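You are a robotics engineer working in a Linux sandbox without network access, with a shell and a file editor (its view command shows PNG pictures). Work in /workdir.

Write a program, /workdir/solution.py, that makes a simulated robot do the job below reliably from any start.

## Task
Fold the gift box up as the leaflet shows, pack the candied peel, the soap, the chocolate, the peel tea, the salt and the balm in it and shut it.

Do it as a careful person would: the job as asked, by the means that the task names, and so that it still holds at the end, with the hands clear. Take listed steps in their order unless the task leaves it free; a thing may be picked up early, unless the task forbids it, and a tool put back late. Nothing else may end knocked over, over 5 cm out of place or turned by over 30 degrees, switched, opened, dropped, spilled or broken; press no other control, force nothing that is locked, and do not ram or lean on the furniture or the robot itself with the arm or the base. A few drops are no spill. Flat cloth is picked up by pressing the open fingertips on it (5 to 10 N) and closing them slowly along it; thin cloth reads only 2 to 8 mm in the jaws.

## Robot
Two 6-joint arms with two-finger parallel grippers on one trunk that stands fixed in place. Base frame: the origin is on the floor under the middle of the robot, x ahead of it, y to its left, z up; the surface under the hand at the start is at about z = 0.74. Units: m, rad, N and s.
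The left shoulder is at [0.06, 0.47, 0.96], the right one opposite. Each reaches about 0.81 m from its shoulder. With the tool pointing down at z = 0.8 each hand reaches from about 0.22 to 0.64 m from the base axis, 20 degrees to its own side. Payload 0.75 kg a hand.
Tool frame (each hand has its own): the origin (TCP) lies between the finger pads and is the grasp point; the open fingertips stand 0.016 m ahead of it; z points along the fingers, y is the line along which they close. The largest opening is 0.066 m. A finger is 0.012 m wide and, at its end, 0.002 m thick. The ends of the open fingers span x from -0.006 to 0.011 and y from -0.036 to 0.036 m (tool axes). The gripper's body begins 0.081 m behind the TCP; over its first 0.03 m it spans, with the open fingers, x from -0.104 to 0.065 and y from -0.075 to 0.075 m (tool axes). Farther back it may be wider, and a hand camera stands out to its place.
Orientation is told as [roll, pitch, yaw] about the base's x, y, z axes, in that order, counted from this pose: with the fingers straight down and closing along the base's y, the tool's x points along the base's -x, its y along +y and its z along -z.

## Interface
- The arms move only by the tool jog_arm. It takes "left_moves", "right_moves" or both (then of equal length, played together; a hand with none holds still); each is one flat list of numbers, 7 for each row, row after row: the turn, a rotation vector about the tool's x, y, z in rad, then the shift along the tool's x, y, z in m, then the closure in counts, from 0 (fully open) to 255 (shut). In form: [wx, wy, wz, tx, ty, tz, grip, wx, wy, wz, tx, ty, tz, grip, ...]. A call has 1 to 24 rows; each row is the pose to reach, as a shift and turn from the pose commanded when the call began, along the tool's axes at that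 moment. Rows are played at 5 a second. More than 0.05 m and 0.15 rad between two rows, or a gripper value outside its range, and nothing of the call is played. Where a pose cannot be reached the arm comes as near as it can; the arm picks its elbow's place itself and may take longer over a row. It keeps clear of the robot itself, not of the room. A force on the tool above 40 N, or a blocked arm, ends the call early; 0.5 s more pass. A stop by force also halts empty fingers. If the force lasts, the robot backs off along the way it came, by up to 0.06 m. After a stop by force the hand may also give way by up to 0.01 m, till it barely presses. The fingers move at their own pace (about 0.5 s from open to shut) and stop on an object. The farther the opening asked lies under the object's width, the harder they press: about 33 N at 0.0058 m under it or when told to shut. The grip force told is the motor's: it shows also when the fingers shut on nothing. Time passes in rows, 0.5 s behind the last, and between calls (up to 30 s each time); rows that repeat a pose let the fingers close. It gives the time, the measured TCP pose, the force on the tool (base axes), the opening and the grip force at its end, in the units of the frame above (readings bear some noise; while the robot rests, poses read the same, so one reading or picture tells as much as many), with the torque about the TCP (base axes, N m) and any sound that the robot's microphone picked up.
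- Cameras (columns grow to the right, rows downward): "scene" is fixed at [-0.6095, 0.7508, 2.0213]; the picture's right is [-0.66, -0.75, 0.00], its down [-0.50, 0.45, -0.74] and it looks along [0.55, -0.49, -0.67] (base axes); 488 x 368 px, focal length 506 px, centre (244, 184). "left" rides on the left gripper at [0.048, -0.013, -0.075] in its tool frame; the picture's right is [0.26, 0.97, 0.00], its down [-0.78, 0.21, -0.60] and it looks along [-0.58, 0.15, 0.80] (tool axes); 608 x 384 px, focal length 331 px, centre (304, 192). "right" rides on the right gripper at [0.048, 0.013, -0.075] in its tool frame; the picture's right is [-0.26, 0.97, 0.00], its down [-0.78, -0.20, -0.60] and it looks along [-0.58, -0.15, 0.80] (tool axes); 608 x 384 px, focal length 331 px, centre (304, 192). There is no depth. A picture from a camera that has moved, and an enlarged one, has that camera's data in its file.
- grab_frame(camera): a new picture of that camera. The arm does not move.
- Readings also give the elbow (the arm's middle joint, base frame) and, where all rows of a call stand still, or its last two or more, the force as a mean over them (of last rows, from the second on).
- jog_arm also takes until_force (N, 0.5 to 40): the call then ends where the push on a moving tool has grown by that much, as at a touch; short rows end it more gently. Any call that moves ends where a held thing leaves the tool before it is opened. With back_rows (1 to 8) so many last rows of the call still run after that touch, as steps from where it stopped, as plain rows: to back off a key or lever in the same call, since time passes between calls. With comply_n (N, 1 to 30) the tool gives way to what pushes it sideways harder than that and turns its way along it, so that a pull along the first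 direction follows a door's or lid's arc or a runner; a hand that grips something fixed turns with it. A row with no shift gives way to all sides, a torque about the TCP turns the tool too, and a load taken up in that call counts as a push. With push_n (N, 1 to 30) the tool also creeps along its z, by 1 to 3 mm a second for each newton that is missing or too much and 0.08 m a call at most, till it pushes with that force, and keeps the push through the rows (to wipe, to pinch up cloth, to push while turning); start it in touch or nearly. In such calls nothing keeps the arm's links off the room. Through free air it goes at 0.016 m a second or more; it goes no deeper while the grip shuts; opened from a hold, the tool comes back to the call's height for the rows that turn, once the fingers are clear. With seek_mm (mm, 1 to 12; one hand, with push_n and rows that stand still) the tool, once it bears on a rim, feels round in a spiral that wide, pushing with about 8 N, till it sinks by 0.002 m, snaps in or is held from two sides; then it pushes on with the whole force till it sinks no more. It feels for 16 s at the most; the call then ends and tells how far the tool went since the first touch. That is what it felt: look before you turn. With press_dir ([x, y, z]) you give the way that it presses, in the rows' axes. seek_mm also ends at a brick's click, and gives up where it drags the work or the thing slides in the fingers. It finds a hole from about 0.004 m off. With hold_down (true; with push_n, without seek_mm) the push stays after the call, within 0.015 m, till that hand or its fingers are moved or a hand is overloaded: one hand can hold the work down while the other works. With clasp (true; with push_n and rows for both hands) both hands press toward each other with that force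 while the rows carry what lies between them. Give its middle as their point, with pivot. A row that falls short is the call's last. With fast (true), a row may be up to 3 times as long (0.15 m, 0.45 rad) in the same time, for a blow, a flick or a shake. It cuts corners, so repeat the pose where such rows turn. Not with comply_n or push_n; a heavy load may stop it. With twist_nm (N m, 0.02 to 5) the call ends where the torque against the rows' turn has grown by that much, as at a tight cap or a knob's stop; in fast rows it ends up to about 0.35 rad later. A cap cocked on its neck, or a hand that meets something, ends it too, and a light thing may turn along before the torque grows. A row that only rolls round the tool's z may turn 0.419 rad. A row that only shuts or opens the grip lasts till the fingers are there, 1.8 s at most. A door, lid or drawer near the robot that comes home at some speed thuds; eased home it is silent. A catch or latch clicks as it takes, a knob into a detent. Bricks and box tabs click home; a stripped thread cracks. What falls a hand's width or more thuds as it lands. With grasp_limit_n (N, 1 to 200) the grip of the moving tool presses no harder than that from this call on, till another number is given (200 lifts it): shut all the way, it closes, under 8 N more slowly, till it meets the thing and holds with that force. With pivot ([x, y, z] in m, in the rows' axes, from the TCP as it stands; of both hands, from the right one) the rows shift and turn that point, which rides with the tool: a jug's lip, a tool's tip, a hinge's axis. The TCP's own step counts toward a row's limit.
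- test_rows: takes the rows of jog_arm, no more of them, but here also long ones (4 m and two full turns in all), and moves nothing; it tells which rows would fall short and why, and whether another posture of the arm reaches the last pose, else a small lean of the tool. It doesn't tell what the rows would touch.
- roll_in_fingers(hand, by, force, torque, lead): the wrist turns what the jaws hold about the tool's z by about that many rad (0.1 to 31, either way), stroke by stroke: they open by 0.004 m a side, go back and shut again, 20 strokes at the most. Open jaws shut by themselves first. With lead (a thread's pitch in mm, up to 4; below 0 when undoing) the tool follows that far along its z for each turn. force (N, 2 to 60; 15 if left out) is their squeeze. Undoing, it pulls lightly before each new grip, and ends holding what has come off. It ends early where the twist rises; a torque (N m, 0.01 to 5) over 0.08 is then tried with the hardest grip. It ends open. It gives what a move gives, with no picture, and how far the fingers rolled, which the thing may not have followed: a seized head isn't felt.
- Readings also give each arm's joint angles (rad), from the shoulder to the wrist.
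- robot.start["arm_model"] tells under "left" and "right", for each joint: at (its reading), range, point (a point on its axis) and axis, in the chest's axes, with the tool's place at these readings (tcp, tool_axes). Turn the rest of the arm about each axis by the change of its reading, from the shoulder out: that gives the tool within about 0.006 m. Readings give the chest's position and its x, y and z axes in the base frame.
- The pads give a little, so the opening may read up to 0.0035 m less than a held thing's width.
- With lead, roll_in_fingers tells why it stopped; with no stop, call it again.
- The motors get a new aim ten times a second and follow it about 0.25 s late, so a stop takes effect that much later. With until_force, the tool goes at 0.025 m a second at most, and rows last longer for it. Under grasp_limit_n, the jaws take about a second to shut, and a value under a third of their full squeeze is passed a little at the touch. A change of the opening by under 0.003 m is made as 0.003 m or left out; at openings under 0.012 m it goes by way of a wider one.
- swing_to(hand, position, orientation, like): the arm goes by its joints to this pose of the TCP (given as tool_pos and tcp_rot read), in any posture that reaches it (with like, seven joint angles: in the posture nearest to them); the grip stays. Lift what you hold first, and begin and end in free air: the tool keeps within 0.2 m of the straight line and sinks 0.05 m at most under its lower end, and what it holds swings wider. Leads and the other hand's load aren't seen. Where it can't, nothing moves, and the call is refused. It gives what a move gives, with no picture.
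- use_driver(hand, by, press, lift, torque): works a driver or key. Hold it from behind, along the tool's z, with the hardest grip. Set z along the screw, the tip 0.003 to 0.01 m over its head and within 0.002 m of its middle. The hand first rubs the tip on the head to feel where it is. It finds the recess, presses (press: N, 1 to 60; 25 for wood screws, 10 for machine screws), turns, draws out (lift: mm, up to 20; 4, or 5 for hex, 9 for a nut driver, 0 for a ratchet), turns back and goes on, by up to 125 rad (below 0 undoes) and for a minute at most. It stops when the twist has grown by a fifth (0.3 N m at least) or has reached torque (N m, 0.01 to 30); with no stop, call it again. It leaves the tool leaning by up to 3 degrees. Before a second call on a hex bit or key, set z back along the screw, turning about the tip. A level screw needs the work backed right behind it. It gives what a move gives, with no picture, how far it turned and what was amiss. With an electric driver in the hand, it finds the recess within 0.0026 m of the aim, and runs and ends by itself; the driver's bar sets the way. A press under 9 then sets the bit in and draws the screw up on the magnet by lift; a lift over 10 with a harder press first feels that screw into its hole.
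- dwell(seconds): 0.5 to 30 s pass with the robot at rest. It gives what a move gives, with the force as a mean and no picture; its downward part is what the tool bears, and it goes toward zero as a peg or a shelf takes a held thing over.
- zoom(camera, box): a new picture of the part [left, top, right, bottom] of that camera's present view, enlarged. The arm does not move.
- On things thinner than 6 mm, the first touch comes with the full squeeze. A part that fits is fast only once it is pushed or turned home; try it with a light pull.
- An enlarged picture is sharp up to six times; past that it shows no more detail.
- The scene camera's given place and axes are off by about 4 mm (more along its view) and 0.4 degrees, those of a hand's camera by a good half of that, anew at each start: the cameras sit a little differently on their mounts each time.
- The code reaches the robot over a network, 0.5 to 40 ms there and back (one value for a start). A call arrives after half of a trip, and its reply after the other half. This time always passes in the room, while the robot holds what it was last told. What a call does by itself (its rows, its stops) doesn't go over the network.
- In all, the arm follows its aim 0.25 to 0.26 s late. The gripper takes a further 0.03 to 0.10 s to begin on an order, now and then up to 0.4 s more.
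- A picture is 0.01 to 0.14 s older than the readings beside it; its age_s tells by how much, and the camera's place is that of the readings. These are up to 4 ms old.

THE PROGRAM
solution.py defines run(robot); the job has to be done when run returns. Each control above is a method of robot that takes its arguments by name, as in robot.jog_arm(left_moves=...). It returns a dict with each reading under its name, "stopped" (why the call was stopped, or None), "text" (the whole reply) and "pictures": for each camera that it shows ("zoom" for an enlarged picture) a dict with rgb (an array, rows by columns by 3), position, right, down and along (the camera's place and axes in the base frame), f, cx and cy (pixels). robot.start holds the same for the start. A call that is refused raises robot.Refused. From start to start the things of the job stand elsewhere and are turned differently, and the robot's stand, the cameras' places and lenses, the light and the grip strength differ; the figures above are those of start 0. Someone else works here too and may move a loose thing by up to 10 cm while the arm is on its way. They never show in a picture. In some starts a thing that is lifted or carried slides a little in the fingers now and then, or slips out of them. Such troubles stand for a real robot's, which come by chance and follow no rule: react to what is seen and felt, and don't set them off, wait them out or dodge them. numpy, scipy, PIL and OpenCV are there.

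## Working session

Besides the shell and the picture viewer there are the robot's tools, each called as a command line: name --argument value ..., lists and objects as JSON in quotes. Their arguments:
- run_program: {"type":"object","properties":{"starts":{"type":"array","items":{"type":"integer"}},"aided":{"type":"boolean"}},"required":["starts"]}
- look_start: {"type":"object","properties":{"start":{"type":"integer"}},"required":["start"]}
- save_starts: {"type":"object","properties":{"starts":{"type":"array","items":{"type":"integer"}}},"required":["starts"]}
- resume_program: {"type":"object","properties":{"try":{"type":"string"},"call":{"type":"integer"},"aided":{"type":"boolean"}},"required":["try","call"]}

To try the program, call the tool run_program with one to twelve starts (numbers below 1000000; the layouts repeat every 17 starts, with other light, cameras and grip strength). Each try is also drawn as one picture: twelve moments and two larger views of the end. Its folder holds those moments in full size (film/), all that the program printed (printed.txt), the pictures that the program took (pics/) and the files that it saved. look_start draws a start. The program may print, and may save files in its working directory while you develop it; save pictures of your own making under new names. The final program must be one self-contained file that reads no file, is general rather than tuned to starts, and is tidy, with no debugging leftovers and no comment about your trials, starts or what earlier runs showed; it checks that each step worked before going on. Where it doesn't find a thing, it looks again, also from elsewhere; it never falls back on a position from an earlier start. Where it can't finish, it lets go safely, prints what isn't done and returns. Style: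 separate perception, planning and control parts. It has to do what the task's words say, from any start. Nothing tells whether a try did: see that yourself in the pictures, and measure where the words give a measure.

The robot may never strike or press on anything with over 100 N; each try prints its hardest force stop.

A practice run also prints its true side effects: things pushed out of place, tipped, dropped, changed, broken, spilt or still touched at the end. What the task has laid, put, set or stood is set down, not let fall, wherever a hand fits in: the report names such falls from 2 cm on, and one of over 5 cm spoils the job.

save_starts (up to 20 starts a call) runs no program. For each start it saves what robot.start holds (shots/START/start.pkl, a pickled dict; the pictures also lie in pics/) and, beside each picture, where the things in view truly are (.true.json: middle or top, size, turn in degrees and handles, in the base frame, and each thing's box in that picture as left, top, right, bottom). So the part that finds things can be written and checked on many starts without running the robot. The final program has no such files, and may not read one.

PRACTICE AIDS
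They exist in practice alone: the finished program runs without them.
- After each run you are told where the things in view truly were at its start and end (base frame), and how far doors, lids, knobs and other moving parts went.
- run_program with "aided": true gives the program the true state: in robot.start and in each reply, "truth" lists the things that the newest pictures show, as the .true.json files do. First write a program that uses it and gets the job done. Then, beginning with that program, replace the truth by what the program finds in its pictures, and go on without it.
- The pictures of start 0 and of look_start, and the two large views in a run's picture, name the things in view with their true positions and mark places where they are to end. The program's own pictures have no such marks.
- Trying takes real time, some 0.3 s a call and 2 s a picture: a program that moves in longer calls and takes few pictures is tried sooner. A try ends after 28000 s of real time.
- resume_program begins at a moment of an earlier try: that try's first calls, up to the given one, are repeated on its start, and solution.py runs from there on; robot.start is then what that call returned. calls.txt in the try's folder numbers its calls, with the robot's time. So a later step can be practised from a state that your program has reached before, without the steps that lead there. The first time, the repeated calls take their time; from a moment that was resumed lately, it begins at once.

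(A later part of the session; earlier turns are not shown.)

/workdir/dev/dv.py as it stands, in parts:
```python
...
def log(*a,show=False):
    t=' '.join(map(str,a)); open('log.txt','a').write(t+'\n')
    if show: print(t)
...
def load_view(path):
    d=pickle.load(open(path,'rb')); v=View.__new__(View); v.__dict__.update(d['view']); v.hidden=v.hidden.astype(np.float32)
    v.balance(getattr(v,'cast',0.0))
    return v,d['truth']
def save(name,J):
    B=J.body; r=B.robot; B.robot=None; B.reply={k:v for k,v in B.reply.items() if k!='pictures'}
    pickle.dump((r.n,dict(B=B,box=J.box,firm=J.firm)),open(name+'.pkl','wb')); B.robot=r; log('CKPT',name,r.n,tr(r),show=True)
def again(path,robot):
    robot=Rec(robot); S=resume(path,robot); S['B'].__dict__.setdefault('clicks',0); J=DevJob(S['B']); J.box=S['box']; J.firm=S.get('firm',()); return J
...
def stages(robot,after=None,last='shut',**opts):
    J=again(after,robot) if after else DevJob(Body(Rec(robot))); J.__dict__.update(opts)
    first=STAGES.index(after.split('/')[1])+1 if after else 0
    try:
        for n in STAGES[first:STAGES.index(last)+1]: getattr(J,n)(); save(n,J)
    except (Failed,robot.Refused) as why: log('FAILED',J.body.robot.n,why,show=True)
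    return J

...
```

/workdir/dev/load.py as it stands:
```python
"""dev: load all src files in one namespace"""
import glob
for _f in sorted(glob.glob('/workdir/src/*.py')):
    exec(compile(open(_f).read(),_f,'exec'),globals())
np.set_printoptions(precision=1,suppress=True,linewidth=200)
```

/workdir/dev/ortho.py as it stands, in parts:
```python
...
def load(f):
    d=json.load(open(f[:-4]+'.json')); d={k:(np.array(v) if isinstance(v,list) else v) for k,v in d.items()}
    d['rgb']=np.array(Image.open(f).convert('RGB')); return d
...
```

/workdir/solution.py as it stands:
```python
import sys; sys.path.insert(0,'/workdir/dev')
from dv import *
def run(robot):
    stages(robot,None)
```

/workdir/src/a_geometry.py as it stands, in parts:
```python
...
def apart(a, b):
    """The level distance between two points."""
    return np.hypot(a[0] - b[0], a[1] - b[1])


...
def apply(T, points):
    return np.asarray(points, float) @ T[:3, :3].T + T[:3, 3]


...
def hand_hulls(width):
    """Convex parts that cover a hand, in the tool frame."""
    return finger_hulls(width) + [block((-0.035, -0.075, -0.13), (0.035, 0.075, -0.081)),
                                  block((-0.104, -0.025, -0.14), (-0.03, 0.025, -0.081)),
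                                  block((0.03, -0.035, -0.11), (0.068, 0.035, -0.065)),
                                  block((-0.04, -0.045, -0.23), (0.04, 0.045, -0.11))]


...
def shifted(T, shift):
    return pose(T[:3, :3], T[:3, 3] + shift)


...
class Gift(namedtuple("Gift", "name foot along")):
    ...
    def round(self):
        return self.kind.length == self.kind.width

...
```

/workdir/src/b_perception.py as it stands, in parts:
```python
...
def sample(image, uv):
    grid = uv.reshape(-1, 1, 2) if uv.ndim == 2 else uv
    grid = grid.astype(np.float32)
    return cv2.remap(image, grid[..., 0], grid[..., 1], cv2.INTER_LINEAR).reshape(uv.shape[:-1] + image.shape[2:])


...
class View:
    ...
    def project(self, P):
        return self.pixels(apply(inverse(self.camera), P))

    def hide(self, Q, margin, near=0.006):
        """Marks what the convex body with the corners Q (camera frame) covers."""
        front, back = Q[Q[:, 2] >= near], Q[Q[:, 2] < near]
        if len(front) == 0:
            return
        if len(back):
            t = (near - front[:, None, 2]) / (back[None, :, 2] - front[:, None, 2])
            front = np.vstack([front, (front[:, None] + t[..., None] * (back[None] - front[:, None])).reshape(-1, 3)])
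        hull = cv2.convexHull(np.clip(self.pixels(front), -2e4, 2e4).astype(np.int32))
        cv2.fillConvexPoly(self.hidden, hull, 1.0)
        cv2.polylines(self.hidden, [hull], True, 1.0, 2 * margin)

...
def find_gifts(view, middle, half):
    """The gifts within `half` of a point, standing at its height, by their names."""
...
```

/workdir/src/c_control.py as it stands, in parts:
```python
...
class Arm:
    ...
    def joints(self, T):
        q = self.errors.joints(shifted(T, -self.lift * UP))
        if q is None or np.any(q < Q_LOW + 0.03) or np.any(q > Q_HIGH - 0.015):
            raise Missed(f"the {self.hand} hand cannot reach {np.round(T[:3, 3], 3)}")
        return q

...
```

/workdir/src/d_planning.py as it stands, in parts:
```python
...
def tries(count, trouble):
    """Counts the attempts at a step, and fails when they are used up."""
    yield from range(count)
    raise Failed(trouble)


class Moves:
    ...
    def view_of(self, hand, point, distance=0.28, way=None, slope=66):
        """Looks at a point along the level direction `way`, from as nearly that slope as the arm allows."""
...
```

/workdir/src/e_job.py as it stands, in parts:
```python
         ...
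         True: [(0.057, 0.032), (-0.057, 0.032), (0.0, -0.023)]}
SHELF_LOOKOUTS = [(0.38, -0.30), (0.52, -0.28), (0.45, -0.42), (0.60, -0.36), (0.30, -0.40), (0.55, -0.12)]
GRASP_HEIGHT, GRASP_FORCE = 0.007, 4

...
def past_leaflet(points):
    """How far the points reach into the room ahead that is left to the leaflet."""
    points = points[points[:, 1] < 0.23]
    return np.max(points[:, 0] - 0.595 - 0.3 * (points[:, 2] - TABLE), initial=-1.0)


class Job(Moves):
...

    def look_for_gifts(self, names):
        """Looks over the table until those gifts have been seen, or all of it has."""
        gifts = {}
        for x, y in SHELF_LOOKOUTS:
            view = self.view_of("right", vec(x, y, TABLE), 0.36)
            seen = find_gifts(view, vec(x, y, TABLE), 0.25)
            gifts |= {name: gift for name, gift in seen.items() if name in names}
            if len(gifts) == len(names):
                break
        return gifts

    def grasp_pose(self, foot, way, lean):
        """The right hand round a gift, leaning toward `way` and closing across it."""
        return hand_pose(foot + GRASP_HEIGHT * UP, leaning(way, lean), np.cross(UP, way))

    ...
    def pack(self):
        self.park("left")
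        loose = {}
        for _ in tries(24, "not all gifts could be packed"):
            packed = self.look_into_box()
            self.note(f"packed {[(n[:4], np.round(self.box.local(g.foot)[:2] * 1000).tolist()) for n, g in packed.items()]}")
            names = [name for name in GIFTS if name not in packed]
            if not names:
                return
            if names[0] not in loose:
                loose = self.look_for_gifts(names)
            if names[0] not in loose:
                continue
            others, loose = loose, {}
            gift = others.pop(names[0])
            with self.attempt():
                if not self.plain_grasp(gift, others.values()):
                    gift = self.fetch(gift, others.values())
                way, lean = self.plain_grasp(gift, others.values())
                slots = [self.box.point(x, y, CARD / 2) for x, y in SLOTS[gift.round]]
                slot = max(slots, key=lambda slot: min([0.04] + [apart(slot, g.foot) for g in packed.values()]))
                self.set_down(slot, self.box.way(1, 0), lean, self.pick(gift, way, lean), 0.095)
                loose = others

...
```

```bash
cd /workdir && cat src/d_planning.py; cat dev/dv.py
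```

```text
# ======================================================================
# Planning: the moves that the job is made of
# ======================================================================

CLEAR = 0.12
LOOKOUTS = {
    "left": [(-0.15, 0.3, 2.1, 0.85, 1.5, -0.1), (0.35, 0.2, 2.0, 0.15, 0.35, -1.65), (0.2, -0.1, 2.6, 1.3, 0.5, -2.1),
             (0.45, 0.65, 1.3, 0.0, 1.35, -2.15), (1.4, 0.55, 1.5, -1.25, 1.0, -2.35),
             (1.55, 0.1, 2.3, -1.65, 1.05, -1.85), (1.2, 0.6, 1.15, -0.1, 1.7, 0.65)],
    "right": [(0.6, 0.2, 2.1, -0.25, 0.4, -0.5), (1.4, 0.45, 1.6, -1.1, 0.75, -2.6), (0.6, 0.9, 0.85, 0.4, 1.6, -1.05),
              (0.1, 0.45, 2.0, 0.95, 1.3, -1.3), (1.4, 0.5, 1.4, -0.55, 1.6, 0.8), (0.3, 0.75, 1.4, 1.1, 1.15, 2.55),
              (0.15, -0.3, 2.6, 1.6, 0.8, 1.5)]}
PARKED = {hand: hand_pose(vec(0.33, -0.36 * MIRROR[hand], 0.97), -UP, vec(0, 1, 0)) for hand in HANDS}


# Where along its crease a flat panel is taken, how deep it is, how far it is to stay folded, how far it may be bent,
# how the hand sways along the crease, how hard it pins the card, and the Y at which the camera then looks.
Flat = namedtuple("Flat", "at depth enough most sway force look")
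FLATS = {"left side": Flat(0.04, 0.0547, 75, 139, 0, 15, 0.02),
         "right side": Flat(0.06, 0.0547, 75, 139, -0.15, 17, 0.02),
         "inner wall": Flat(0, 0.0524, 52, 112, 0, 21, -0.13),
         "left lid wing": Flat(0.016, 0.047, 82, 170, 0, 14, 0.19),
         "right lid wing": Flat(0.016, 0.047, 82, 170, 0.2, 17, 0.19),
         "lid flap": Flat(0, 0.0462, 45, 95, 0, 16, 0.32)}


def outward(hand, point):
    """The level direction from that hand's shoulder to a point."""
    return unit((point - SHOULDER[hand]) * [1, 1, 0])


def tries(count, trouble):
    """Counts the attempts at a step, and fails when they are used up."""
    yield from range(count)
    raise Failed(trouble)


class Moves:
    """What the hands can do with the box, and what is known of it."""

    def __init__(self, body):
        self.body, self.arms = body, body.arms
        self.box = Box(FOLDING_PLACE)
        self.firm = ()

    def note(self, text):
        pass

    # ---- getting about ----

    def move(self, hand, steps, speed=0.15):
        if not self.body.move(speed=speed, **{hand: steps}):
            raise Missed(f"the {hand} hand met something")

    def rise(self, hand, height=CLEAR):
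        """Lets go of any push and takes the hand straight up."""
        arm = self.arms[hand]
        here = arm.tool if arm.push.any() else arm.goal
        if here[2, 3] < TABLE + height - 0.005:
            self.move(hand, [Step(here, push=0), shifted(here, UP * (TABLE + height - here[2, 3]))])

    def go_over(self, hand, T, width, height=CLEAR):
        """Takes the hand up and across, till it stands over the pose T."""
        arm = self.arms[hand]
        self.rise(hand, height)
        for _ in range(3):
            if arm.adrift:
                self.body.swing(hand, arm.aim)
            if self.body.travel(hand, arm.joints(shifted(T, UP * max(TABLE + height - T[2, 3], 0))), width):
                return
            self.body.move(**{hand: [shifted(arm.goal, 0.04 * UP)]})
        raise Missed(f"the {hand} hand met something on its way")

    def park(self, hand):
        for _ in tries(3, f"the {hand} hand could not be drawn clear"):
            with self.attempt():
                return self.go_over(hand, PARKED[hand], None)

    def make_good(self, hand, T, local=TIP, ways=(1, 1, 1), within=0.0012):
        """Moves on by what a point of the hand still lacks of its place in the pose T."""
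        arm = self.arms[hand]
        for _ in range(4):
            lack = (apply(T, local) - apply(arm.tool, local)) * ways
            if np.linalg.norm(lack) < within:
                break
            self.move(hand, [shifted(arm.goal, 0.8 * lack * min(1, 0.01 / np.linalg.norm(lack)))], 0.03)

    def stand_off(self):
        """Both hands let go of what they hold or touch, and draw back."""
        for hand, arm in sorted(self.arms.items(), key=lambda item: -item[1].push[2]):
            if arm.tool[2, 3] < TABLE + CLEAR + 0.03:
                width = min(arm.width + 0.015, OPEN) if arm.width > 0.0015 else 0.0
                back = shifted(arm.tool, 0.01 * UP - 0.03 * arm.tool[:3, 2])
                self.body.move(0.06, **{hand: [Step(arm.tool, width, 0)] * 4 + [back]})
                self.body.move(**{hand: [shifted(back, UP * max(TABLE + CLEAR - back[2, 3], 0))]})

    @contextmanager
    def attempt(self):
        """Frees the hands where what is tried within goes wrong, so that it can be looked at and tried again."""
        try:
            yield
        except Missed as why:
            self.note(f"MISSED {why}")
            self.stand_off()

    # ---- looking ----

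    def look_round(self, hand):
        """Views of the table in very different postures of that arm; they also tell its camera's colour cast."""
        arm, views = self.arms[hand], []
        for joints in LOOKOUTS[hand]:
            self.body.travel(hand, vec(*joints), OPEN)
            views.append(self.body.look(hand))
        self.park(hand)
        arm.cast = colour_cast(views)
        for view in views:
            view.balance(arm.cast)
        return views

    def get_bearings(self):
        """Finds the flat blank, and by it how both arms truly stand."""
        for hand in HANDS:
            self.body.swing(hand, self.arms[hand].joints(PARKED[hand]))
        for _ in tries(4, "the flat box was not found"):
            found = calibrate_on_blank([view for hand in HANDS for view in self.look_round(hand)])
            if found:
                errors, self.box = found
                for hand in HANDS:
                    self.arms[hand].errors = errors[hand]
                return

    def view_of(self, hand, point, distance=0.28, way=None, slope=66):
        """Looks at a point along the level direction `way`, from as nearly that slope as the arm allows."""
        arm = self.arms[hand]
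        way = outward(hand, point) if way is None else unit(way)
        right = np.cross(UP, way)

        def tool(slope):
            along = leaning(way, 100 - slope)
            place = point - distance * leaning(way, 90 - slope)
            return pose(np.column_stack([right, np.cross(along, right), along]), place) @ inverse(arm.told_mount)

        for _ in tries(3, f"the {hand} hand could not get a view of its work"):
            with self.attempt():
                self.go_over(hand, arm.easiest(map(tool, [*range(slope, 20, -4), *range(slope, 100, 4)])), OPEN)
                return self.body.look(hand)

    def survey(self, hand, x, y, names=(), distance=0.28, **how):
        """Looks at that part of the box, if need be from farther off, and brings what is known of it up to date."""
        for k in tries(3, "the box was lost from sight"):
            view = self.view_of(hand, self.box.point(x + 0.02 * k, y), distance + 0.04 * k, **how)
            box, agreement = follow_box(view, self.box, names, self.firm)
            self.note_fit(view, box, agreement)
            if agreement.share() > (0.75, 0.65, 0.5)[k]:
                self.box = box
                return view

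    # ---- holding and shifting the box ----

    def press(self, hand, x, y, force, lean):
        """Presses the shut fingers on a panel that lies flat, and learns by the touch how high they truly are."""
        arm = self.arms[hand]
        T = finger_pose(self.box.point(x, y, CARD / 2), leaning(vec(0, MIRROR[hand], 0), lean), vec(0, 1, 0))
        self.go_over(hand, T, 0)
        self.move(hand, [shifted(T, 0.012 * UP)])
        self.move(hand, [T, Step(push=-force / 2 * UP), Step(push=-force * UP)], 0.03)
        lift = arm.lift + TABLE + CARD - arm.lowest()
        if abs(lift) > 0.0045:
            raise Missed(f"the {hand} fingers did not come down on the card")
        arm.lift = lift

    def slide(self, place):
        """The left hand presses on the box's floor and slides the box to that place, where it goes on holding it."""
        arm = self.arms["left"]
        self.press("left", 0, 0.04, 15, 35)
        shift = vec(*(place[:2] - self.box.place[:2]), 0)
        end = apply(arm.tool, TIP) + shift
        self.move("left", [shifted(arm.goal, shift)], 0.06)
        self.box = self.box.moved(shift)
        for _ in range(5):
            lack = (end - apply(arm.tool, TIP)) * [1, 1, 0]
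            if np.linalg.norm(lack) < 0.002:
                break
            self.move("left", [shifted(arm.goal, lack)], 0.04)
        self.move("left", [arm.tool], 0.04)

    def slide_to(self, place, within=0.012):
        """Sees to it that the box lies at that place, however it is turned."""
        for _ in tries(5, "the box could not be slid into place"):
            if apart(self.box.place, place) < within:
                return
            self.park("right")
            with self.attempt():
                self.slide(place)
            self.survey("left", 0, 0.04)

    def take(self, hand, name, point, along, states, force=15, depth=0.035, width=0.03):
        """Grips a standing panel so that the hand can follow it through those states of the box."""
        arm = self.arms[hand]
        grips = [Grip(name, point, along, side) for side in (1, -1)]
        grips = [grip for grip in grips if all(arm.at_ease(grip.on(box)) for box in states)]
        if not grips:
            raise Missed(f"the {hand} hand cannot reach the {name}")
        grip = min(grips, key=lambda grip: max(abs(arm.joints(grip.on(box))[5]) for box in states))
        T = pose(grip.on(states[0])[:3, :3], grip.on(self.box)[:3, 3])
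        above = shifted(T, -depth * T[:3, 2])
        self.go_over(hand, above, width)
        self.move(hand, [above])
        self.make_good(hand, above, within=0.002)
        self.body.limit_grip(hand, force)
        self.move(hand, [shifted(arm.goal, depth * T[:3, 2])], 0.06)
        self.make_good(hand, T)
        self.move(hand, [Step(width=0)] * 6)
        self.note("  gripped")
        if not 0.0008 < arm.width < 0.008:
            raise Missed(f"the {name} is not in the fingers")
        return grip

    def let_go(self, hand, width=0.026, depth=0.04):
        arm = self.arms[hand]
        self.move(hand, [Step(arm.tool, push=0)] + [Step(width=width)] * 2, 0.05)
        self.move(hand, [shifted(arm.goal, -depth * arm.goal[:3, 2])], 0.08)

    def carry(self, place):
        """The left hand takes the box to that place by its near side."""
        arm, start = self.arms["left"], self.box.place
        way = [Box(start + t * (place - start), self.box.angles) for t in np.linspace(0, 1, 5)]
        self.take("left", "left side", (-0.129, 0.04, 0), (1, 0), way)
        held = inverse(self.box.frame) @ arm.tool
        self.move("left", [shifted(box.frame @ held, 0.004 * UP) for box in way] + [way[-1].frame @ held], 0.07)
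        self.box = way[-1]
        self.make_good("left", self.box.frame @ held, within=0.002)
        self.let_go("left")

    def bring_to(self, place, within=0.012, askew=4):
        """Sees to it that the box stands at that place, square to the robot."""
        for _ in tries(4, "the box could not be put in place"):
            if apart(self.box.place, place) < within and abs(self.box.place[2] - place[2]) < rad(askew):
                return
            self.park("right")
            with self.attempt():
                self.carry(place)
            self.survey("left", 0, 0.04)

    # ---- folding a panel that lies flat, with one hand ----

    def land(self, hand, T, width, force):
        """Comes down on the pose T from above and presses there."""
        hover = shifted(T, 0.008 * UP)
        self.go_over(hand, T, width)
        self.move(hand, [shifted(T, 0.06 * UP)])
        self.make_good(hand, shifted(T, 0.06 * UP), within=0.002)
        self.move(hand, [hover], 0.08)
        self.make_good(hand, hover)
        self.move(hand, [shifted(self.arms[hand].goal, -0.008 * UP), Step(push=-force / 2 * UP),
                         Step(push=-force * UP)], 0.03)

    def stroke(self, name, force):
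        """One left finger pins the card behind a crease, while the other takes the panel's edge up."""
        at, depth, _, most, sway, _, _ = FLATS[name]
        hand, arm, crease, sway = "left", self.arms["left"], Crease(self.box, name, at), self.box.way(0, sway)
        side = 1 if np.cross(crease.up, crease.out) @ outward(hand, crease.hinge) < 0 else -1
        reach, height = depth * np.cos(rad(crease.fold)), depth * np.sin(rad(max(crease.fold, 0)))
        flat = crease.fold < 9

        def rolled(point, finger, degrees, gap):
            return finger_pose(point, unit(sway - crease.way(degrees + 90)), side * crease.way(degrees), finger, gap)

        self.body.limit_grip(hand, 12 if flat else 8)
        if flat:
            width = min(depth + (0.004 if name == "inner wall" else 0.014), OPEN)
            foot = crease.hinge + (depth + 0.006) * crease.out - CARD / 2 * UP
            self.land(hand, rolled(foot, side, -6, width), width, 3)
            foot = foot - 0.007 * crease.out
            self.move(hand, [shifted(arm.goal, -0.007 * crease.out)], 0.02)
            self.make_good(hand, rolled(foot, side, -6, width), pad_end(side, width), (1, 1, 0), 0.0015)
            foot = apply(arm.tool, pad_end(side, width)) * [1, 1, 0] + TABLE * UP
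            self.move(hand, [Step(rolled(foot, side, -5, width), push=-(force + 3) * UP)], 0.02)
            level = arm.lowest(side)
            for degrees in np.arange(-3.3, 1.5, 0.35):
                self.move(hand, [rolled(foot, side, degrees, width)], 0.02)
                if arm.lowest(side) > max(level + 0.0003, arm.lowest(-side) - 0.0033):
                    break
            self.note(f"  level {degrees:.1f} rise {(arm.lowest(side) - level) * 1000:.2f}")
            start, back, height = degrees - 0.4, arm.width - depth, 0.0
        else:
            start, back = -1.0, min(OPEN - 0.005 - reach + FLARE * height, 0.032)
            self.land(hand, rolled(crease.hinge - back * crease.out + CARD / 2 * UP, -side, start, OPEN), OPEN, force)
        pin = apply(arm.tool, pad_end(-side, arm.width)) * [1, 1, 0] + (TABLE + CARD) * UP
        back = back if flat else (crease.hinge - pin) @ crease.out

        def lead(degrees):
            """By how much the panel is ahead of the hand's roll while its edge sticks to the finger."""
            return np.arcsin(min((height + back * np.sin(rad(degrees))) / depth, 0.93))

        def carried(degrees):
            gap = depth * np.cos(lead(degrees)) + back * np.cos(rad(degrees)) - FLARE * height
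            return Step(rolled(pin, -side, degrees, gap), gap - (0.010 if flat else 0.007))

        roll = next((a for a in range(42, 15, -1) if a + np.degrees(lead(a)) <= most), 15)
        self.move(hand, [carried(start)] * 5, 0.02)
        self.note("  touch")
        if flat:
            self.move(hand, [carried(a) for a in np.r_[np.arange(start, 4, 0.5), np.linspace(4, 16, 9)]], 0.035)
            self.body.wait(4.0)
            self.note("  paused")
        rolls = np.linspace(16, roll, 17) if flat else np.r_[np.arange(start, 4), np.linspace(4, roll, 17)]
        self.move(hand, [carried(a) for a in rolls], 0.035)
        fold = roll + np.degrees(lead(roll))
        if lead(roll) > rad(58) and most > 120:
            self.note("  rolled")
            lean = rad(roll) + FLARE
            fold = min(np.degrees(lean + np.arccos(-np.cos(lean) * back / depth)), most)
            gap = (back * np.sin(rad(fold)) + CARD) / np.sin(rad(fold - roll))
            self.body.limit_grip(hand, 16)
            self.move(hand, [Step(rolled(pin, -side, roll, gap), max(gap - 0.006, 0), -(force + 2) * UP)], 0.008)
        self.body.wait(6.0)
        self.note(f"  held {fold:.0f} back {back * 1000:.1f} grip {arm.grip * 1000:.1f}")
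        self.move(hand, [Step(rolled(pin, -side, roll, OPEN), OPEN, -10 * UP)], 0.02)
        self.move(hand, [Step(arm.tool, push=0), shifted(rolled(pin, -side, roll, OPEN), 0.005 * UP),
                         shifted(rolled(pin + 0.004 * crease.out, -side, 15, OPEN), 0.012 * UP)], 0.06)
        self.box = self.box.folded({name: rad(min(rest_after(fold), 90))})

    def fold_flat_panel(self, name):
        """Strokes a panel up until it stays folded far enough: more firmly after a slip, less so after a stop."""
        home, plan, extra = self.box.place, FLATS[name], 0
        for _ in tries(18, f"the {name} would not fold"):
            before, change = self.box.fold(name), -3
            if before > plan.enough:
                return
            self.slide_to(home, 0.035)
            with self.attempt():
                self.stroke(name, plan.force + extra)
                change = 2
            self.survey("left", 0, plan.look, [name], way=self.box.way(0, -1))
            self.note(f"{name} force {plan.force + extra}")
            if change < 0 or self.box.fold(name) < before + 5:
                extra = np.clip(extra + change, -6, 6)
from load import *
import pickle,os,json
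from PIL import Image
class Rec:
    """counts calls, keeps last truth"""
    keep=False
    def __init__(s,robot): s._r=robot; s.n=0; s.start=robot.start; s.Refused=robot.Refused; s.truth=robot.start.get('truth'); s.log=[]
    def __getattr__(s,k):
        f=getattr(s._r,k)
        def g(**kw):
            s.n+=1; r=f(**kw)
            if r.get('truth'):
                new={t['name']:t for t in r['truth']}
                if s.keep and s.truth: new={**{t['name']:t for t in s.truth},**new}
                s.truth=list(new.values())
            if r.get('stopped'): log('  STOP',s.n,r['stopped'][:90],show='left the tool' not in r['stopped'])
            for key in r:
                if k in ('jog_arm','swing_to') and not re.match(r'(clock|left_|right_|chest|heard|stopped|stops so|truth|text|pictures|\w+ joints allow)',key): log('  TEXT',s.n,key[:40],str(r[key])[:150],show=True)
            if r.get('heard'): log('  SOUND',s.n,r['heard'],show=True)
            return r
        return g
SHORT={'right side':'RS','left side':'LS','right back ear':'RBE','left back ear':'LBE','right front ear':'RFE','left front ear':'LFE','front wall':'FW','wall top':'WT','inner wall':'IW','back wall':'BW','lid':'LID','right lid wing':'RW','left lid wing':'LW','lid flap':'FLAP'}
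LONG={v:k for k,v in SHORT.items()}
def tr(robot,allp=False):
    if not robot.truth: return ''
    d={t['name']:t for t in robot.truth}; b=d.get('gift box')
    o=f"box {b['centre']} y{b['yaw']:.0f} t{b['tilt']} " if b else ''
    return o+' '.join(f"{SHORT[n]}={d['gift box '+n]['now']:g}" for n in SHORT if 'gift box '+n in d and (allp or abs(d['gift box '+n]['now'])>0.6))
def ckpt(name,robot,state):
    import copy
    B=state['B']; r=B.robot; B.robot=None; rep=B.reply; B.reply={k:v for k,v in rep.items() if k!='pictures'}
    pickle.dump((robot.n,state),open(name+'.pkl','wb')); B.robot=r; print('CKPT',name,robot.n)
def resume(path,robot):
    n,state=pickle.load(open('/workdir/runs/'+path+'.pkl','rb')); robot.n=n; state['B'].robot=robot
    for a in state['B'].arms.values(): a.__dict__.setdefault('adrift',False); a.__dict__.setdefault('cast',0.0); a.__dict__.setdefault('wanted',a.ordered)
    return state
def snap(robot,P,half=0.1):
    c=pickle.load(open('/workdir/dev/scene_cam.pkl','rb')) if 'pictures' not in robot.start or 'scene' not in robot.start['pictures'] else robot.start['pictures']['scene']
    q=np.asarray(P)-c['position']; d=q@c['along']; u=c['cx']+c['f']*q@c['right']/d; v=c['cy']+c['f']*q@c['down']/d; w=c['f']*half/d
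    robot.zoom(camera='scene',box=[int(max(u-w,0)),int(max(v-.75*w,0)),int(min(u+w,488)),int(min(v+.75*w,368))])
def setcam(i):
    c=pickle.load(open(f'/workdir/shots/{i}/start.pkl','rb'))['pictures']['scene']; pickle.dump(c,open('/workdir/dev/scene_cam.pkl','wb'))

def overlay(view,box,name=None):
    im=view.rgb.copy(); im[view.hidden>0]=im[view.hidden>0]//2+np.uint8([0,0,60])
    for n,F in box.frames().items():
        Q=in_front(apply(inverse(view.camera)@F,OUTLINES[n]))
        if len(Q)>2: cv2.polylines(im,[np.round(np.clip(view.pixels(Q),-3e4,3e4)*16).astype(np.int32)],True,(0,255,0),1,cv2.LINE_AA,4)
    if name: Image.fromarray(im).save(name+'.png')
    return im
def bs(box): return f"({box.place[0]*1000:.1f},{box.place[1]*1000:.1f},{np.degrees(box.place[2]):.1f}) "+' '.join(f"{SHORT[n]}={np.degrees(a):.0f}" for n,a in box.angles.items() if abs(a)>0.02)
LOG=[]
def log(*a,show=False):
    t=' '.join(map(str,a)); open('log.txt','a').write(t+'\n')
    if show: print(t)
class DevJob(Job):
    verbose=False; watch=None; both=False; show=False
    def note(s,text):
        r=s.body.robot
        if text.startswith(' '):
            A=' '.join(f"{h[0].upper()} w={a.width*1000:.1f} sq={a.squeeze:.0f} F={np.linalg.norm(a.force):.0f} e={(a.tool[:3,3]-a.goal[:3,3])*1000}" for h,a in s.arms.items() if a.tool[2,3]<0.93)
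            t=''
            if s.verbose:
                r.grab_frame(camera=s.watch or 'scene')
                if s.both: r.keep=True; [r.grab_frame(camera=c) for c in ('left','right','scene') if c!=(s.watch or 'scene')]; r.keep=False
                t=tr(r)
            log(f"[{r.n}] {text}: {A} | {t}",show=s.show); return
        log(f"[{r.n}] {text}: {bs(s.box)} sh={getattr(s,'sh',0):.2f} | {tr(r)}",show=s.show or 'MISS' in text)
    def note_fit(s,v,box,ag):
        r=s.body.robot; s.sh=ag.share(); overlay(v,box,f'ov{r.n:04d}')
        if s.sh<0.75: log(f'[{r.n}] POOR FIT {s.sh:.2f} {bs(box)}',show=True)
    def note_gift(s,gift,seen):
        r=s.body.robot; T={t['name']:t for t in r.truth or []}; t=T.get(gift.name)
        log(f"[{r.n}] glance {gift.name} far={gift.foot[:2]*1000} near={seen.foot[:2]*1000 if seen else None} true={t and t['centre']}")
_look=Body.look
def _saving_look(s,hand):
    v=_look(s,hand); r=s.robot
    if isinstance(r,Rec) and r.n>50: pickle.dump(dict(view=v.__dict__|dict(warmth=None,tint=None,hidden=v.hidden>0),truth=r.truth),open(f'view{r.n:04d}.pkl','wb'))
    return v
Body.look=_saving_look
def load_view(path):
    d=pickle.load(open(path,'rb')); v=View.__new__(View); v.__dict__.update(d['view']); v.hidden=v.hidden.astype(np.float32)
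    v.balance(getattr(v,'cast',0.0))
    return v,d['truth']
def save(name,J):
    B=J.body; r=B.robot; B.robot=None; B.reply={k:v for k,v in B.reply.items() if k!='pictures'}
    pickle.dump((r.n,dict(B=B,box=J.box,firm=J.firm)),open(name+'.pkl','wb')); B.robot=r; log('CKPT',name,r.n,tr(r),show=True)
def again(path,robot):
    robot=Rec(robot); S=resume(path,robot); S['B'].__dict__.setdefault('clicks',0); J=DevJob(S['B']); J.box=S['box']; J.firm=S.get('firm',()); return J
STAGES=['get_bearings','fold_sides','square_sides','fold_ears','fold_front','crease_lid','raise_back_wall','pack','shut']
def stages(robot,after=None,last='shut',**opts):
    J=again(after,robot) if after else DevJob(Body(Rec(robot))); J.__dict__.update(opts)
    first=STAGES.index(after.split('/')[1])+1 if after else 0
    try:
        for n in STAGES[first:STAGES.index(last)+1]: getattr(J,n)(); save(n,J)
    except (Failed,robot.Refused) as why: log('FAILED',J.body.robot.n,why,show=True)
    return J

_play=Body.play
def _watched_play(s,plan):
    ok=_play(s,plan); r=s.robot
    if isinstance(r,Rec):
        for h in plan:
            a=s.arms[h]; d=a.q-a.aim
            open('track.txt','a').write(f"{r.n} {h[0]} q={np.round(a.aim,2).tolist()} d={np.round(d*1000).astype(int).tolist()} e={np.round((a.tool[:3,3]-a.goal[:3,3])*1000,1).tolist()} F={np.round(a.force).astype(int).tolist()} push={np.round(a.push).astype(int).tolist()} w={a.width*1000:.1f} | \n")
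    return ok
Body.play=_watched_play
```

```bash
cd /workdir && cat dev/load.py; cat dev/mont.py; ls runs/087_start8/view09*.pkl | head -20; cat > /tmp/a1.py <<'E'
import sys; sys.path.insert(0,'/workdir/dev')
from dv import *
import glob
fs=sorted(glob.glob('/workdir/runs/087_start8/view09*.pkl'))
fs=[f for f in fs if int(f[-8:-4])>=930][:7]
ims=[]
for f in fs:
    v,t=load_view(f); im=v.rgb.copy(); im[v.hidden>0]=im[v.hidden>0]//2+np.uint8([0,0,60]); ims.append(im)
    print(f[-8:], [(x['name'],x['centre']) for x in t if x['name'] in GIFTS])
ims.append(ims[0]*0)
Image.fromarray(np.vstack([np.hstack(ims[i:i+2]) for i in range(0,8,2)])).save('/workdir/m.png')
E
cd /tmp && python3 a1.py
```

```text
"""dev: load all src files in one namespace"""
import glob
for _f in sorted(glob.glob('/workdir/src/*.py')):
    exec(compile(open(_f).read(),_f,'exec'),globals())
np.set_printoptions(precision=1,suppress=True,linewidth=200)
import sys
from PIL import Image, ImageDraw
def mont(files,cols,out='/workdir/m.png',scale=1.0,rot=False):
    ims=[Image.open(f).convert('RGB') for f in files]
    if rot: ims=[i.rotate(180) for i in ims]
    ims=[i.resize((int(i.width*scale),int(i.height*scale)),Image.LANCZOS) for i in ims]
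    w=max(i.width for i in ims);h=max(i.height for i in ims)
    W=Image.new('RGB',(w*cols,h*((len(ims)+cols-1)//cols)))
    for k,(i,f) in enumerate(zip(ims,files)):
        d=ImageDraw.Draw(i); t=f.split('/')[-1][:-4]; d.rectangle([0,0,6*len(t)+4,11],fill=(0,0,0)); d.text((2,0),t,fill=(255,255,0))
        W.paste(i,((k%cols)*w,(k//cols)*h))
    W.save(out)
if __name__=='__main__':
    a=sys.argv[1:]; rot='-r' in a; a=[x for x in a if x!='-r']
    mont(a[2:],int(a[0]),scale=float(a[1]),rot=rot)
runs/087_start8/view0926.pkl
runs/087_start8/view0929.pkl
runs/087_start8/view0933.pkl
runs/087_start8/view0936.pkl
runs/087_start8/view0939.pkl
runs/087_start8/view0942.pkl
runs/087_start8/view0945.pkl
runs/087_start8/view0948.pkl
runs/087_start8/view0951.pkl
runs/087_start8/view0954.pkl
runs/087_start8/view0957.pkl
runs/087_start8/view0960.pkl
runs/087_start8/view0963.pkl
runs/087_start8/view0966.pkl
runs/087_start8/view0969.pkl
runs/087_start8/view0972.pkl
runs/087_start8/view0975.pkl
runs/087_start8/view0978.pkl
runs/087_start8/view0981.pkl
runs/087_start8/view0984.pkl
0933.pkl [('candied peel', [0.323, -0.169, 0.749]), ('soap', [0.422, -0.227, 0.749]), ('chocolate', [0.535, -0.246, 0.748]), ('peel tea', [0.304, -0.289, 0.749]), ('salt', [0.431, -0.378, 0.749]), ('balm', [0.665, -0.231, 0.748])]
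0936.pkl [('candied peel', [0.323, -0.169, 0.749]), ('soap', [0.422, -0.227, 0.749]), ('chocolate', [0.535, -0.246, 0.748]), ('peel tea', [0.304, -0.289, 0.749]), ('salt', [0.431, -0.378, 0.749]), ('balm', [0.665, -0.231, 0.748])]
0939.pkl [('candied peel', [0.323, -0.169, 0.749]), ('soap', [0.422, -0.227, 0.749]), ('chocolate', [0.535, -0.246, 0.748]), ('peel tea', [0.304, -0.289, 0.749]), ('salt', [0.431, -0.378, 0.749]), ('balm', [0.665, -0.231, 0.748])]
0942.pkl [('candied peel', [0.323, -0.169, 0.749]), ('soap', [0.422, -0.227, 0.749]), ('chocolate', [0.535, -0.246, 0.748]), ('peel tea', [0.304, -0.289, 0.749]), ('salt', [0.431, -0.378, 0.749]), ('balm', [0.665, -0.231, 0.748])]
0945.pkl [('candied peel', [0.323, -0.169, 0.749]), ('soap', [0.422, -0.227, 0.749]), ('chocolate', [0.535, -0.246, 0.748]), ('peel tea', [0.304, -0.289, 0.749]), ('salt', [0.431, -0.378, 0.749]), ('balm', [0.665, -0.231, 0.748])]
0948.pkl [('candied peel', [0.323, -0.169, 0.749]), ('soap', [0.422, -0.227, 0.749]), ('chocolate', [0.535, -0.246, 0.748]), ('peel tea', [0.304, -0.289, 0.749]), ('salt', [0.431, -0.378, 0.749]), ('balm', [0.665, -0.231, 0.748])]
0951.pkl [('candied peel', [0.323, -0.169, 0.749]), ('soap', [0.422, -0.227, 0.749]), ('chocolate', [0.535, -0.246, 0.748]), ('peel tea', [0.304, -0.289, 0.749]), ('salt', [0.431, -0.378, 0.749]), ('balm', [0.665, -0.231, 0.748])]
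```

View /workdir/m.png

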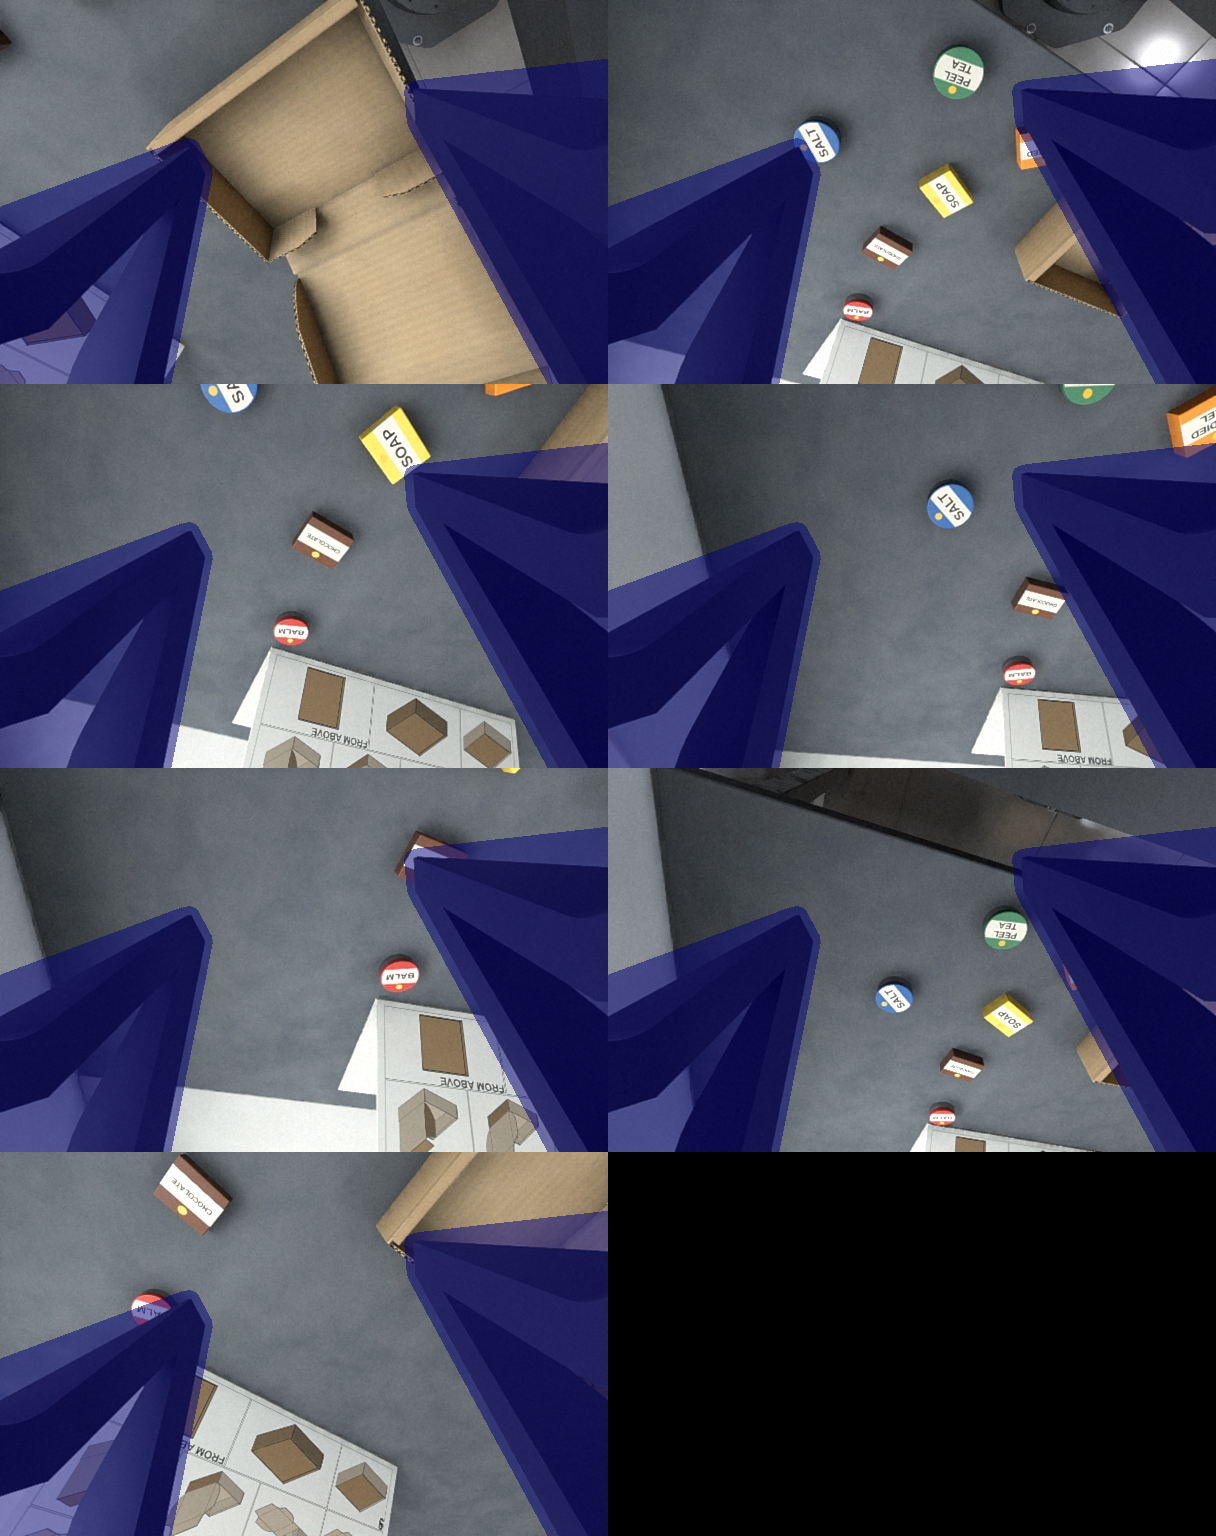

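```bash
cd /workdir && python3 - <<'E'
import re
p='src/b_perception.py'; s=open(p).read()
s=s.replace('''    def hide(self, Q, margin, near=0.006):''','''    def shows(self, point, radius):
        """Whether a level disc round that point is in full view."""
        disc = point + radius * np.array([(np.cos(a), np.sin(a), 0) for a in np.arange(12) * np.pi / 6] + [(0, 0, 0)])
        return bool(np.all(sample(1 - self.hidden, self.project(disc)) > 0.99))

    def hide(self, Q, margin, near=0.006):''')
open(p,'w').write(s)
p='src/e_job.py'; s=open(p).read()
s=s.replace('''SHELF_LOOKOUTS = [(0.38, -0.30), (0.52, -0.28), (0.45, -0.42), (0.60, -0.36), (0.30, -0.40), (0.55, -0.12)]
''','''GIFT_SPOTS = sorted((vec(x, y, TABLE) for x in np.arange(0.28, 0.73, 0.04) for y in np.arange(-0.54, -0.05, 0.04)),
                    key=lambda spot: apart(spot, (0.4, -0.26)))
''')
old=s[s.index("    def look_for_gifts"):s.index("    def grasp_pose")]
new='''    def look_for_gifts(self, names, distance):
        """Looks over the table from that distance, until those gifts have been seen or all of it has."""
        gifts, unseen = {}, GIFT_SPOTS
        while unseen and len(gifts) < len(names):
            view = self.view_of("right", unseen[0], distance)
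            gifts |= {name: gift for name, gift in find_gifts(view, unseen[0], 0.25).items() if name in names}
            unseen = [spot for spot in unseen[1:] if apart(spot, unseen[0]) > 0.2 or not view.shows(spot, 0.05)]
        return gifts

'''
s=s.replace(old,new)
s=s.replace('''        for _ in tries(24, "not all gifts could be packed"):''','''        for k in tries(24, "not all gifts could be packed"):''')
s=s.replace("loose = self.look_for_gifts(names)","loose = self.look_for_gifts(names, (0.38, 0.31, 0.44)[k % 3])")
open(p,'w').write(s)
E
cat > /tmp/a2.py <<'E'
import sys; sys.path.insert(0,'/workdir/dev')
from dv import *
class R: start={}; Refused=Exception
J=again('087_start8/raise_back_wall',R())
arm=J.arms['right']
v0,_=load_view('/workdir/runs/087_start8/view0936.pkl')
def go_over(hand,T,w,h=CLEAR):
    T=shifted(T, UP * max(TABLE + h - T[2, 3], 0)); arm.joints(T); J.T=T
def look(hand):
    import copy; v=copy.copy(v0); v.camera=J.T@arm.told_mount; print('  tool',np.round(J.T[:3,3]*1000),'leaf %.3f'%past_leaflet(apply(J.T, np.vstack(hand_hulls(OPEN))))); return v
J.go_over=go_over; J.body.look=look
import load
load.find_gifts=lambda v,p,h:(print(np.round(p[:2]*1000),end=''),{})[1]
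for d in (0.38,0.31,0.44):
    print('D',d); J.look_for_gifts(['salt'],d); print()
E
cd /tmp && python3 a2.py
```

```text
D 0.38
  tool [ 306. -316. 1010.] leaf -0.300
[ 400. -260.]  tool [ 336. -373. 1010.] leaf -0.259
[ 440. -340.]  tool [ 227. -358. 1010.] leaf -0.380
[ 320. -300.]  tool [ 255. -409. 1010.] leaf -0.339
[ 360. -380.]  tool [ 206. -301. 1010.] leaf -0.408
[ 280. -220.]  tool [ 173. -442. 1010.] leaf -0.419
[ 280. -420.]  tool [ 434. -167. 1010.] leaf -0.181
[ 520. -100.]  tool [ 329. -143. 1010.] leaf -0.286
[400. -60.]  tool [ 371. -460. 1010.] leaf -0.218
[ 480. -460.]  tool [ 503. -230. 1010.] leaf -0.100
[ 600. -180.]  tool [ 537. -295. 1010.] leaf -0.059
[ 640. -260.]  tool [ 291. -488. 1010.] leaf -0.297
[ 400. -500.]  tool [ 555. -364. 1002.] leaf -0.042
[ 680. -340.]  tool [ 177. -505. 1010.] leaf -0.414
[ 280. -540.]  tool [ 492. -524. 1010.] leaf -0.097
[ 600. -540.]  tool [ 592. -428. 1002.] leaf -0.002
[ 720. -420.]
D 0.31
  tool [ 330. -301.  946.] leaf -0.257
[ 400. -260.]  tool [ 365. -331.  946.] leaf -0.214
[ 440. -300.]  tool [ 297. -270.  946.] leaf -0.299
[ 360. -220.]  tool [ 285. -370.  946.] leaf -0.294
[ 360. -340.]  tool [ 251. -342.  946.] leaf -0.337
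[ 320. -300.]  tool [ 265. -239.  946.] leaf -0.331
[ 320. -180.]  tool [ 321. -399.  946.] leaf -0.252
[ 400. -380.]  tool [ 220. -314.  946.] leaf -0.375
[ 280. -260.]  tool [ 204. -409.  946.] leaf -0.374
[ 280. -380.]  tool [ 400. -427.  946.] leaf -0.171
[ 480. -420.]  tool [ 240. -433.  946.] leaf -0.331
[ 320. -420.]  tool [ 319. -460.  946.] leaf -0.250
[ 400. -460.]  tool [ 237. -168.  946.] leaf -0.360
[ 280. -100.]  tool [ 494. -146.  946.] leaf -0.099
[ 560. -100.]  tool [ 518. -188.  940.] leaf -0.074
[ 600. -140.]  tool [ 458. -112.  946.] leaf -0.137
[520. -60.]  tool [ 552. -256.  940.] leaf -0.033
[ 640. -220.]  tool [ 240. -489.  946.] leaf -0.329
[ 320. -500.]  tool [ 589. -288.  940.] leaf 0.008
[ 680. -260.]  tool [ 587. -357.  940.] leaf 0.009
[ 680. -340.]  tool [ 441. -526.  946.] leaf -0.129
[ 520. -540.]  tool [ 612. -393.  933.] leaf 0.030
[ 720. -380.]  tool [ 611. -460.  933.] leaf 0.030
[ 720. -460.]
D 0.44
  tool [ 285. -328. 1065.] leaf -0.337
[ 400. -260.]  tool [ 222. -311. 1065.] leaf -0.409
[ 320. -220.]  tool [ 352. -377. 1065.] leaf -0.259
[ 480. -340.]  tool [ 164. -406. 1065.] leaf -0.458
[ 280. -340.]  tool [ 228. -440. 1065.] leaf -0.379
[ 360. -420.]  tool [ 415. -182. 1065.] leaf -0.216
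[ 520. -100.]  tool [ 348. -157. 1065.] leaf -0.283
[440. -60.]  tool [ 481. -241. 1065.] leaf -0.138
[ 600. -180.]  tool [ 215. -177. 1065.] leaf -0.418
[280. -60.]  tool [ 267. -486. 1065.] leaf -0.338
[ 400. -500.]  tool [ 467. -430. 1065.] leaf -0.139
[ 600. -420.]  tool [ 532. -308. 1055.] leaf -0.084
[ 680. -260.]  tool [ 507. -491. 1065.] leaf -0.098
[ 640. -500.]
```

```bash
cd /workdir && python3 - <<'E'
p='src/e_job.py'; s=open(p).read()
s=s.replace('''            view = self.view_of("right", unseen[0], distance)
''','''            slope = int(np.interp(apart(unseen[0], SHOULDER["right"]), (0.22, 0.38), (82, 66)))
            view = self.view_of("right", unseen[0], distance, slope=slope)
''').replace("(0.38, 0.31, 0.44)","(0.38, 0.33, 0.43)")
open(p,'w').write(s)
E
sed -i 's/(0.38,0.31,0.44)/(0.38,0.33,0.43)/' /tmp/a2.py; cd /tmp && python3 a2.py | awk '{printf "%s | ", $0} END {print ""}' | sed 's/  */ /g' | cut -c1-3000; cat /workdir/dev/use.sh; cat /workdir/dev/lg.sh; cat /workdir/dev/build.py
```

```text
D 0.38 | tool [ 306. -316. 1010.] leaf -0.300 | [ 400. -260.] tool [ 336. -373. 1010.] leaf -0.259 | [ 440. -340.] tool [ 252. -342. 1020.] leaf -0.349 | [ 320. -300.] tool [ 282. -401. 1020.] leaf -0.304 | [ 360. -380.] tool [ 219. -286. 1017.] leaf -0.393 | [ 280. -220.] tool [ 245. -426. 1029.] leaf -0.327 | [ 280. -420.] tool [ 434. -167. 1010.] leaf -0.181 | [ 520. -100.] tool [ 329. -143. 1010.] leaf -0.286 | [400. -60.] tool [ 371. -460. 1010.] leaf -0.218 | [ 480. -460.] tool [ 503. -230. 1010.] leaf -0.100 | [ 600. -180.] tool [ 537. -295. 1010.] leaf -0.059 | [ 640. -260.] tool [ 306. -490. 1015.] leaf -0.279 | [ 400. -500.] tool [ 555. -364. 1002.] leaf -0.042 | [ 680. -340.] tool [ 242. -526. 1028.] leaf -0.331 | [ 280. -540.] tool [ 492. -524.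 1010.] leaf -0.097 | [ 600. -540.] tool [ 592. -428. 1002.] leaf -0.002 | [ 720. -420.] | D 0.33 | tool [ 323. -305. 964.] leaf -0.269 | [ 400. -260.] tool [ 358. -334. 964.] leaf -0.227 | [ 440. -300.] tool [ 290. -275. 964.] leaf -0.311 | [ 360. -220.] tool [ 296. -365. 971.] leaf -0.282 | [ 360. -340.] tool [ 264. -334. 972.] leaf -0.322 | [ 320. -300.] tool [ 259. -245. 964.] leaf -0.342 | [ 320. -180.] tool [ 235. -300. 973.] leaf -0.360 | [ 280. -260.] tool [ 393. -397. 964.] leaf -0.185 | [ 480. -380.] tool [ 324. -429. 969.] leaf -0.248 | [ 400. -420.] tool [ 250. -390. 979.] leaf -0.316 | [ 280. -380.] tool [ 276. -426. 977.] leaf -0.286 | [ 320. -420.] tool [ 487. -151. 964.] leaf -0.111 | [ 560. -100.] tool [ 510. -193. 957.] leaf -0.087 | [ 600. -140.] tool [ 452. -118. 964.] leaf -0.149 | [520. -60.] tool [ 236. -137. 964.] leaf -0.367 | [280. -60.] tool [ 323. -491. 969.] leaf -0.247 | [ 400. -500.] tool [ 543. -259. 957.] leaf -0.047 | [ 640. -220.] tool [ 276. -493. 977.] leaf -0.284 | [ 320. -500.] tool [ 581. -291. 957.] leaf -0.006 | [ 680. -260.] tool [ 511. -460. 964.] leaf -0.063 | [ 600. -460.] tool [ 577. -359. 957.] leaf -0.006 | [ 680. -340.] tool [ 512. -526. 964.] leaf -0.063 | [ 600. -540.] | D 0.43 | tool [ 289. -326. 1056.] leaf -0.331 | [ 400. -260.] tool [ 229. -304. 1058.] leaf -0.399 | [ 320. -220.] tool [ 356. -376. 1056.] leaf -0.252 | [ 480. -340.] tool [ 226. -369. 1076.] leaf -0.379 | [ 280. -340.] tool [ 271. -433. 1069.] leaf -0.325 | [ 360. -420.] tool [ 418. -180. 1056.] leaf -0.210 | [ 520. -100.] tool [ 350. -154. 1056.] leaf -0.278 | [440. -60.] tool [ 485. -239. 1056.] leaf -0.132 | [ 600. -180.] tool [ 217. -173. 1056.] leaf -0.414 | [280. -60.] tool [ 288. -488. 1062.] leaf -0.311 | [ 400. -500.] tool [ 471. -430. 1056.]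 leaf -0.132 | [ 600. -420.] tool [ 536. -307. 1046.] leaf -0.077 | [ 680. -260.] tool [ 234. -523. 1078.] leaf -0.354 | [ 280. -540.] tool [ 511. -491. 1056.] leaf -0.091 | [ 640. -500.] | 
#!/bin/bash
# use.sh "<args of stages after robot>"
cat > /workdir/solution.py <<F
import sys; sys.path.insert(0,'/workdir/dev')
from dv import *
def run(robot):
    stages(robot,$1)
F
#!/bin/bash
# lg.sh [run dir pattern] : compact log
d=$(ls -d /workdir/runs/${1:-*} | tail -1); sed -E 's/ +/ /g; s/\[ /[/g; s/ \]/]/g; s/box \[([0-9.]+), ([-0-9.]+), [0-9.]+\]/@\1,\2/' $d/log.txt | { if [ -n "$2" ]; then sed -E "s/ ($2)=[-0-9.]+//g"; else cat; fi; } | cut -c1-230
import glob,re,ast,subprocess
s='\n'.join(open(f).read() for f in sorted(glob.glob('/workdir/src/*.py')))
s=s.replace('    def note(self, text):\n        pass\n\n','')
s=re.sub(r'^ *self\.note(_fit|_gift)?\(.*\n','',s,flags=re.M)
s=s.replace('except Missed as why:','except Missed:')
ast.parse(s); assert 'note' not in s
open('/workdir/solution.py','w').write(s)
print(len(s.splitlines()),'lines; long:',[i+1 for i,l in enumerate(s.splitlines()) if len(l)>120])
```

```bash
cd /workdir && cat > solution.py <<'F'
import sys; sys.path.insert(0,'/workdir/dev')
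from dv import *
def run(robot):
    J=stages(robot,None,'get_bearings')
    try:
        J.pack(); save('pack',J)
    except (Failed,robot.Refused) as why: log('FAILED',J.body.robot.n,why,show=True)
F
cp solution.py dev/packonly.py
```

```text
(no output)
```

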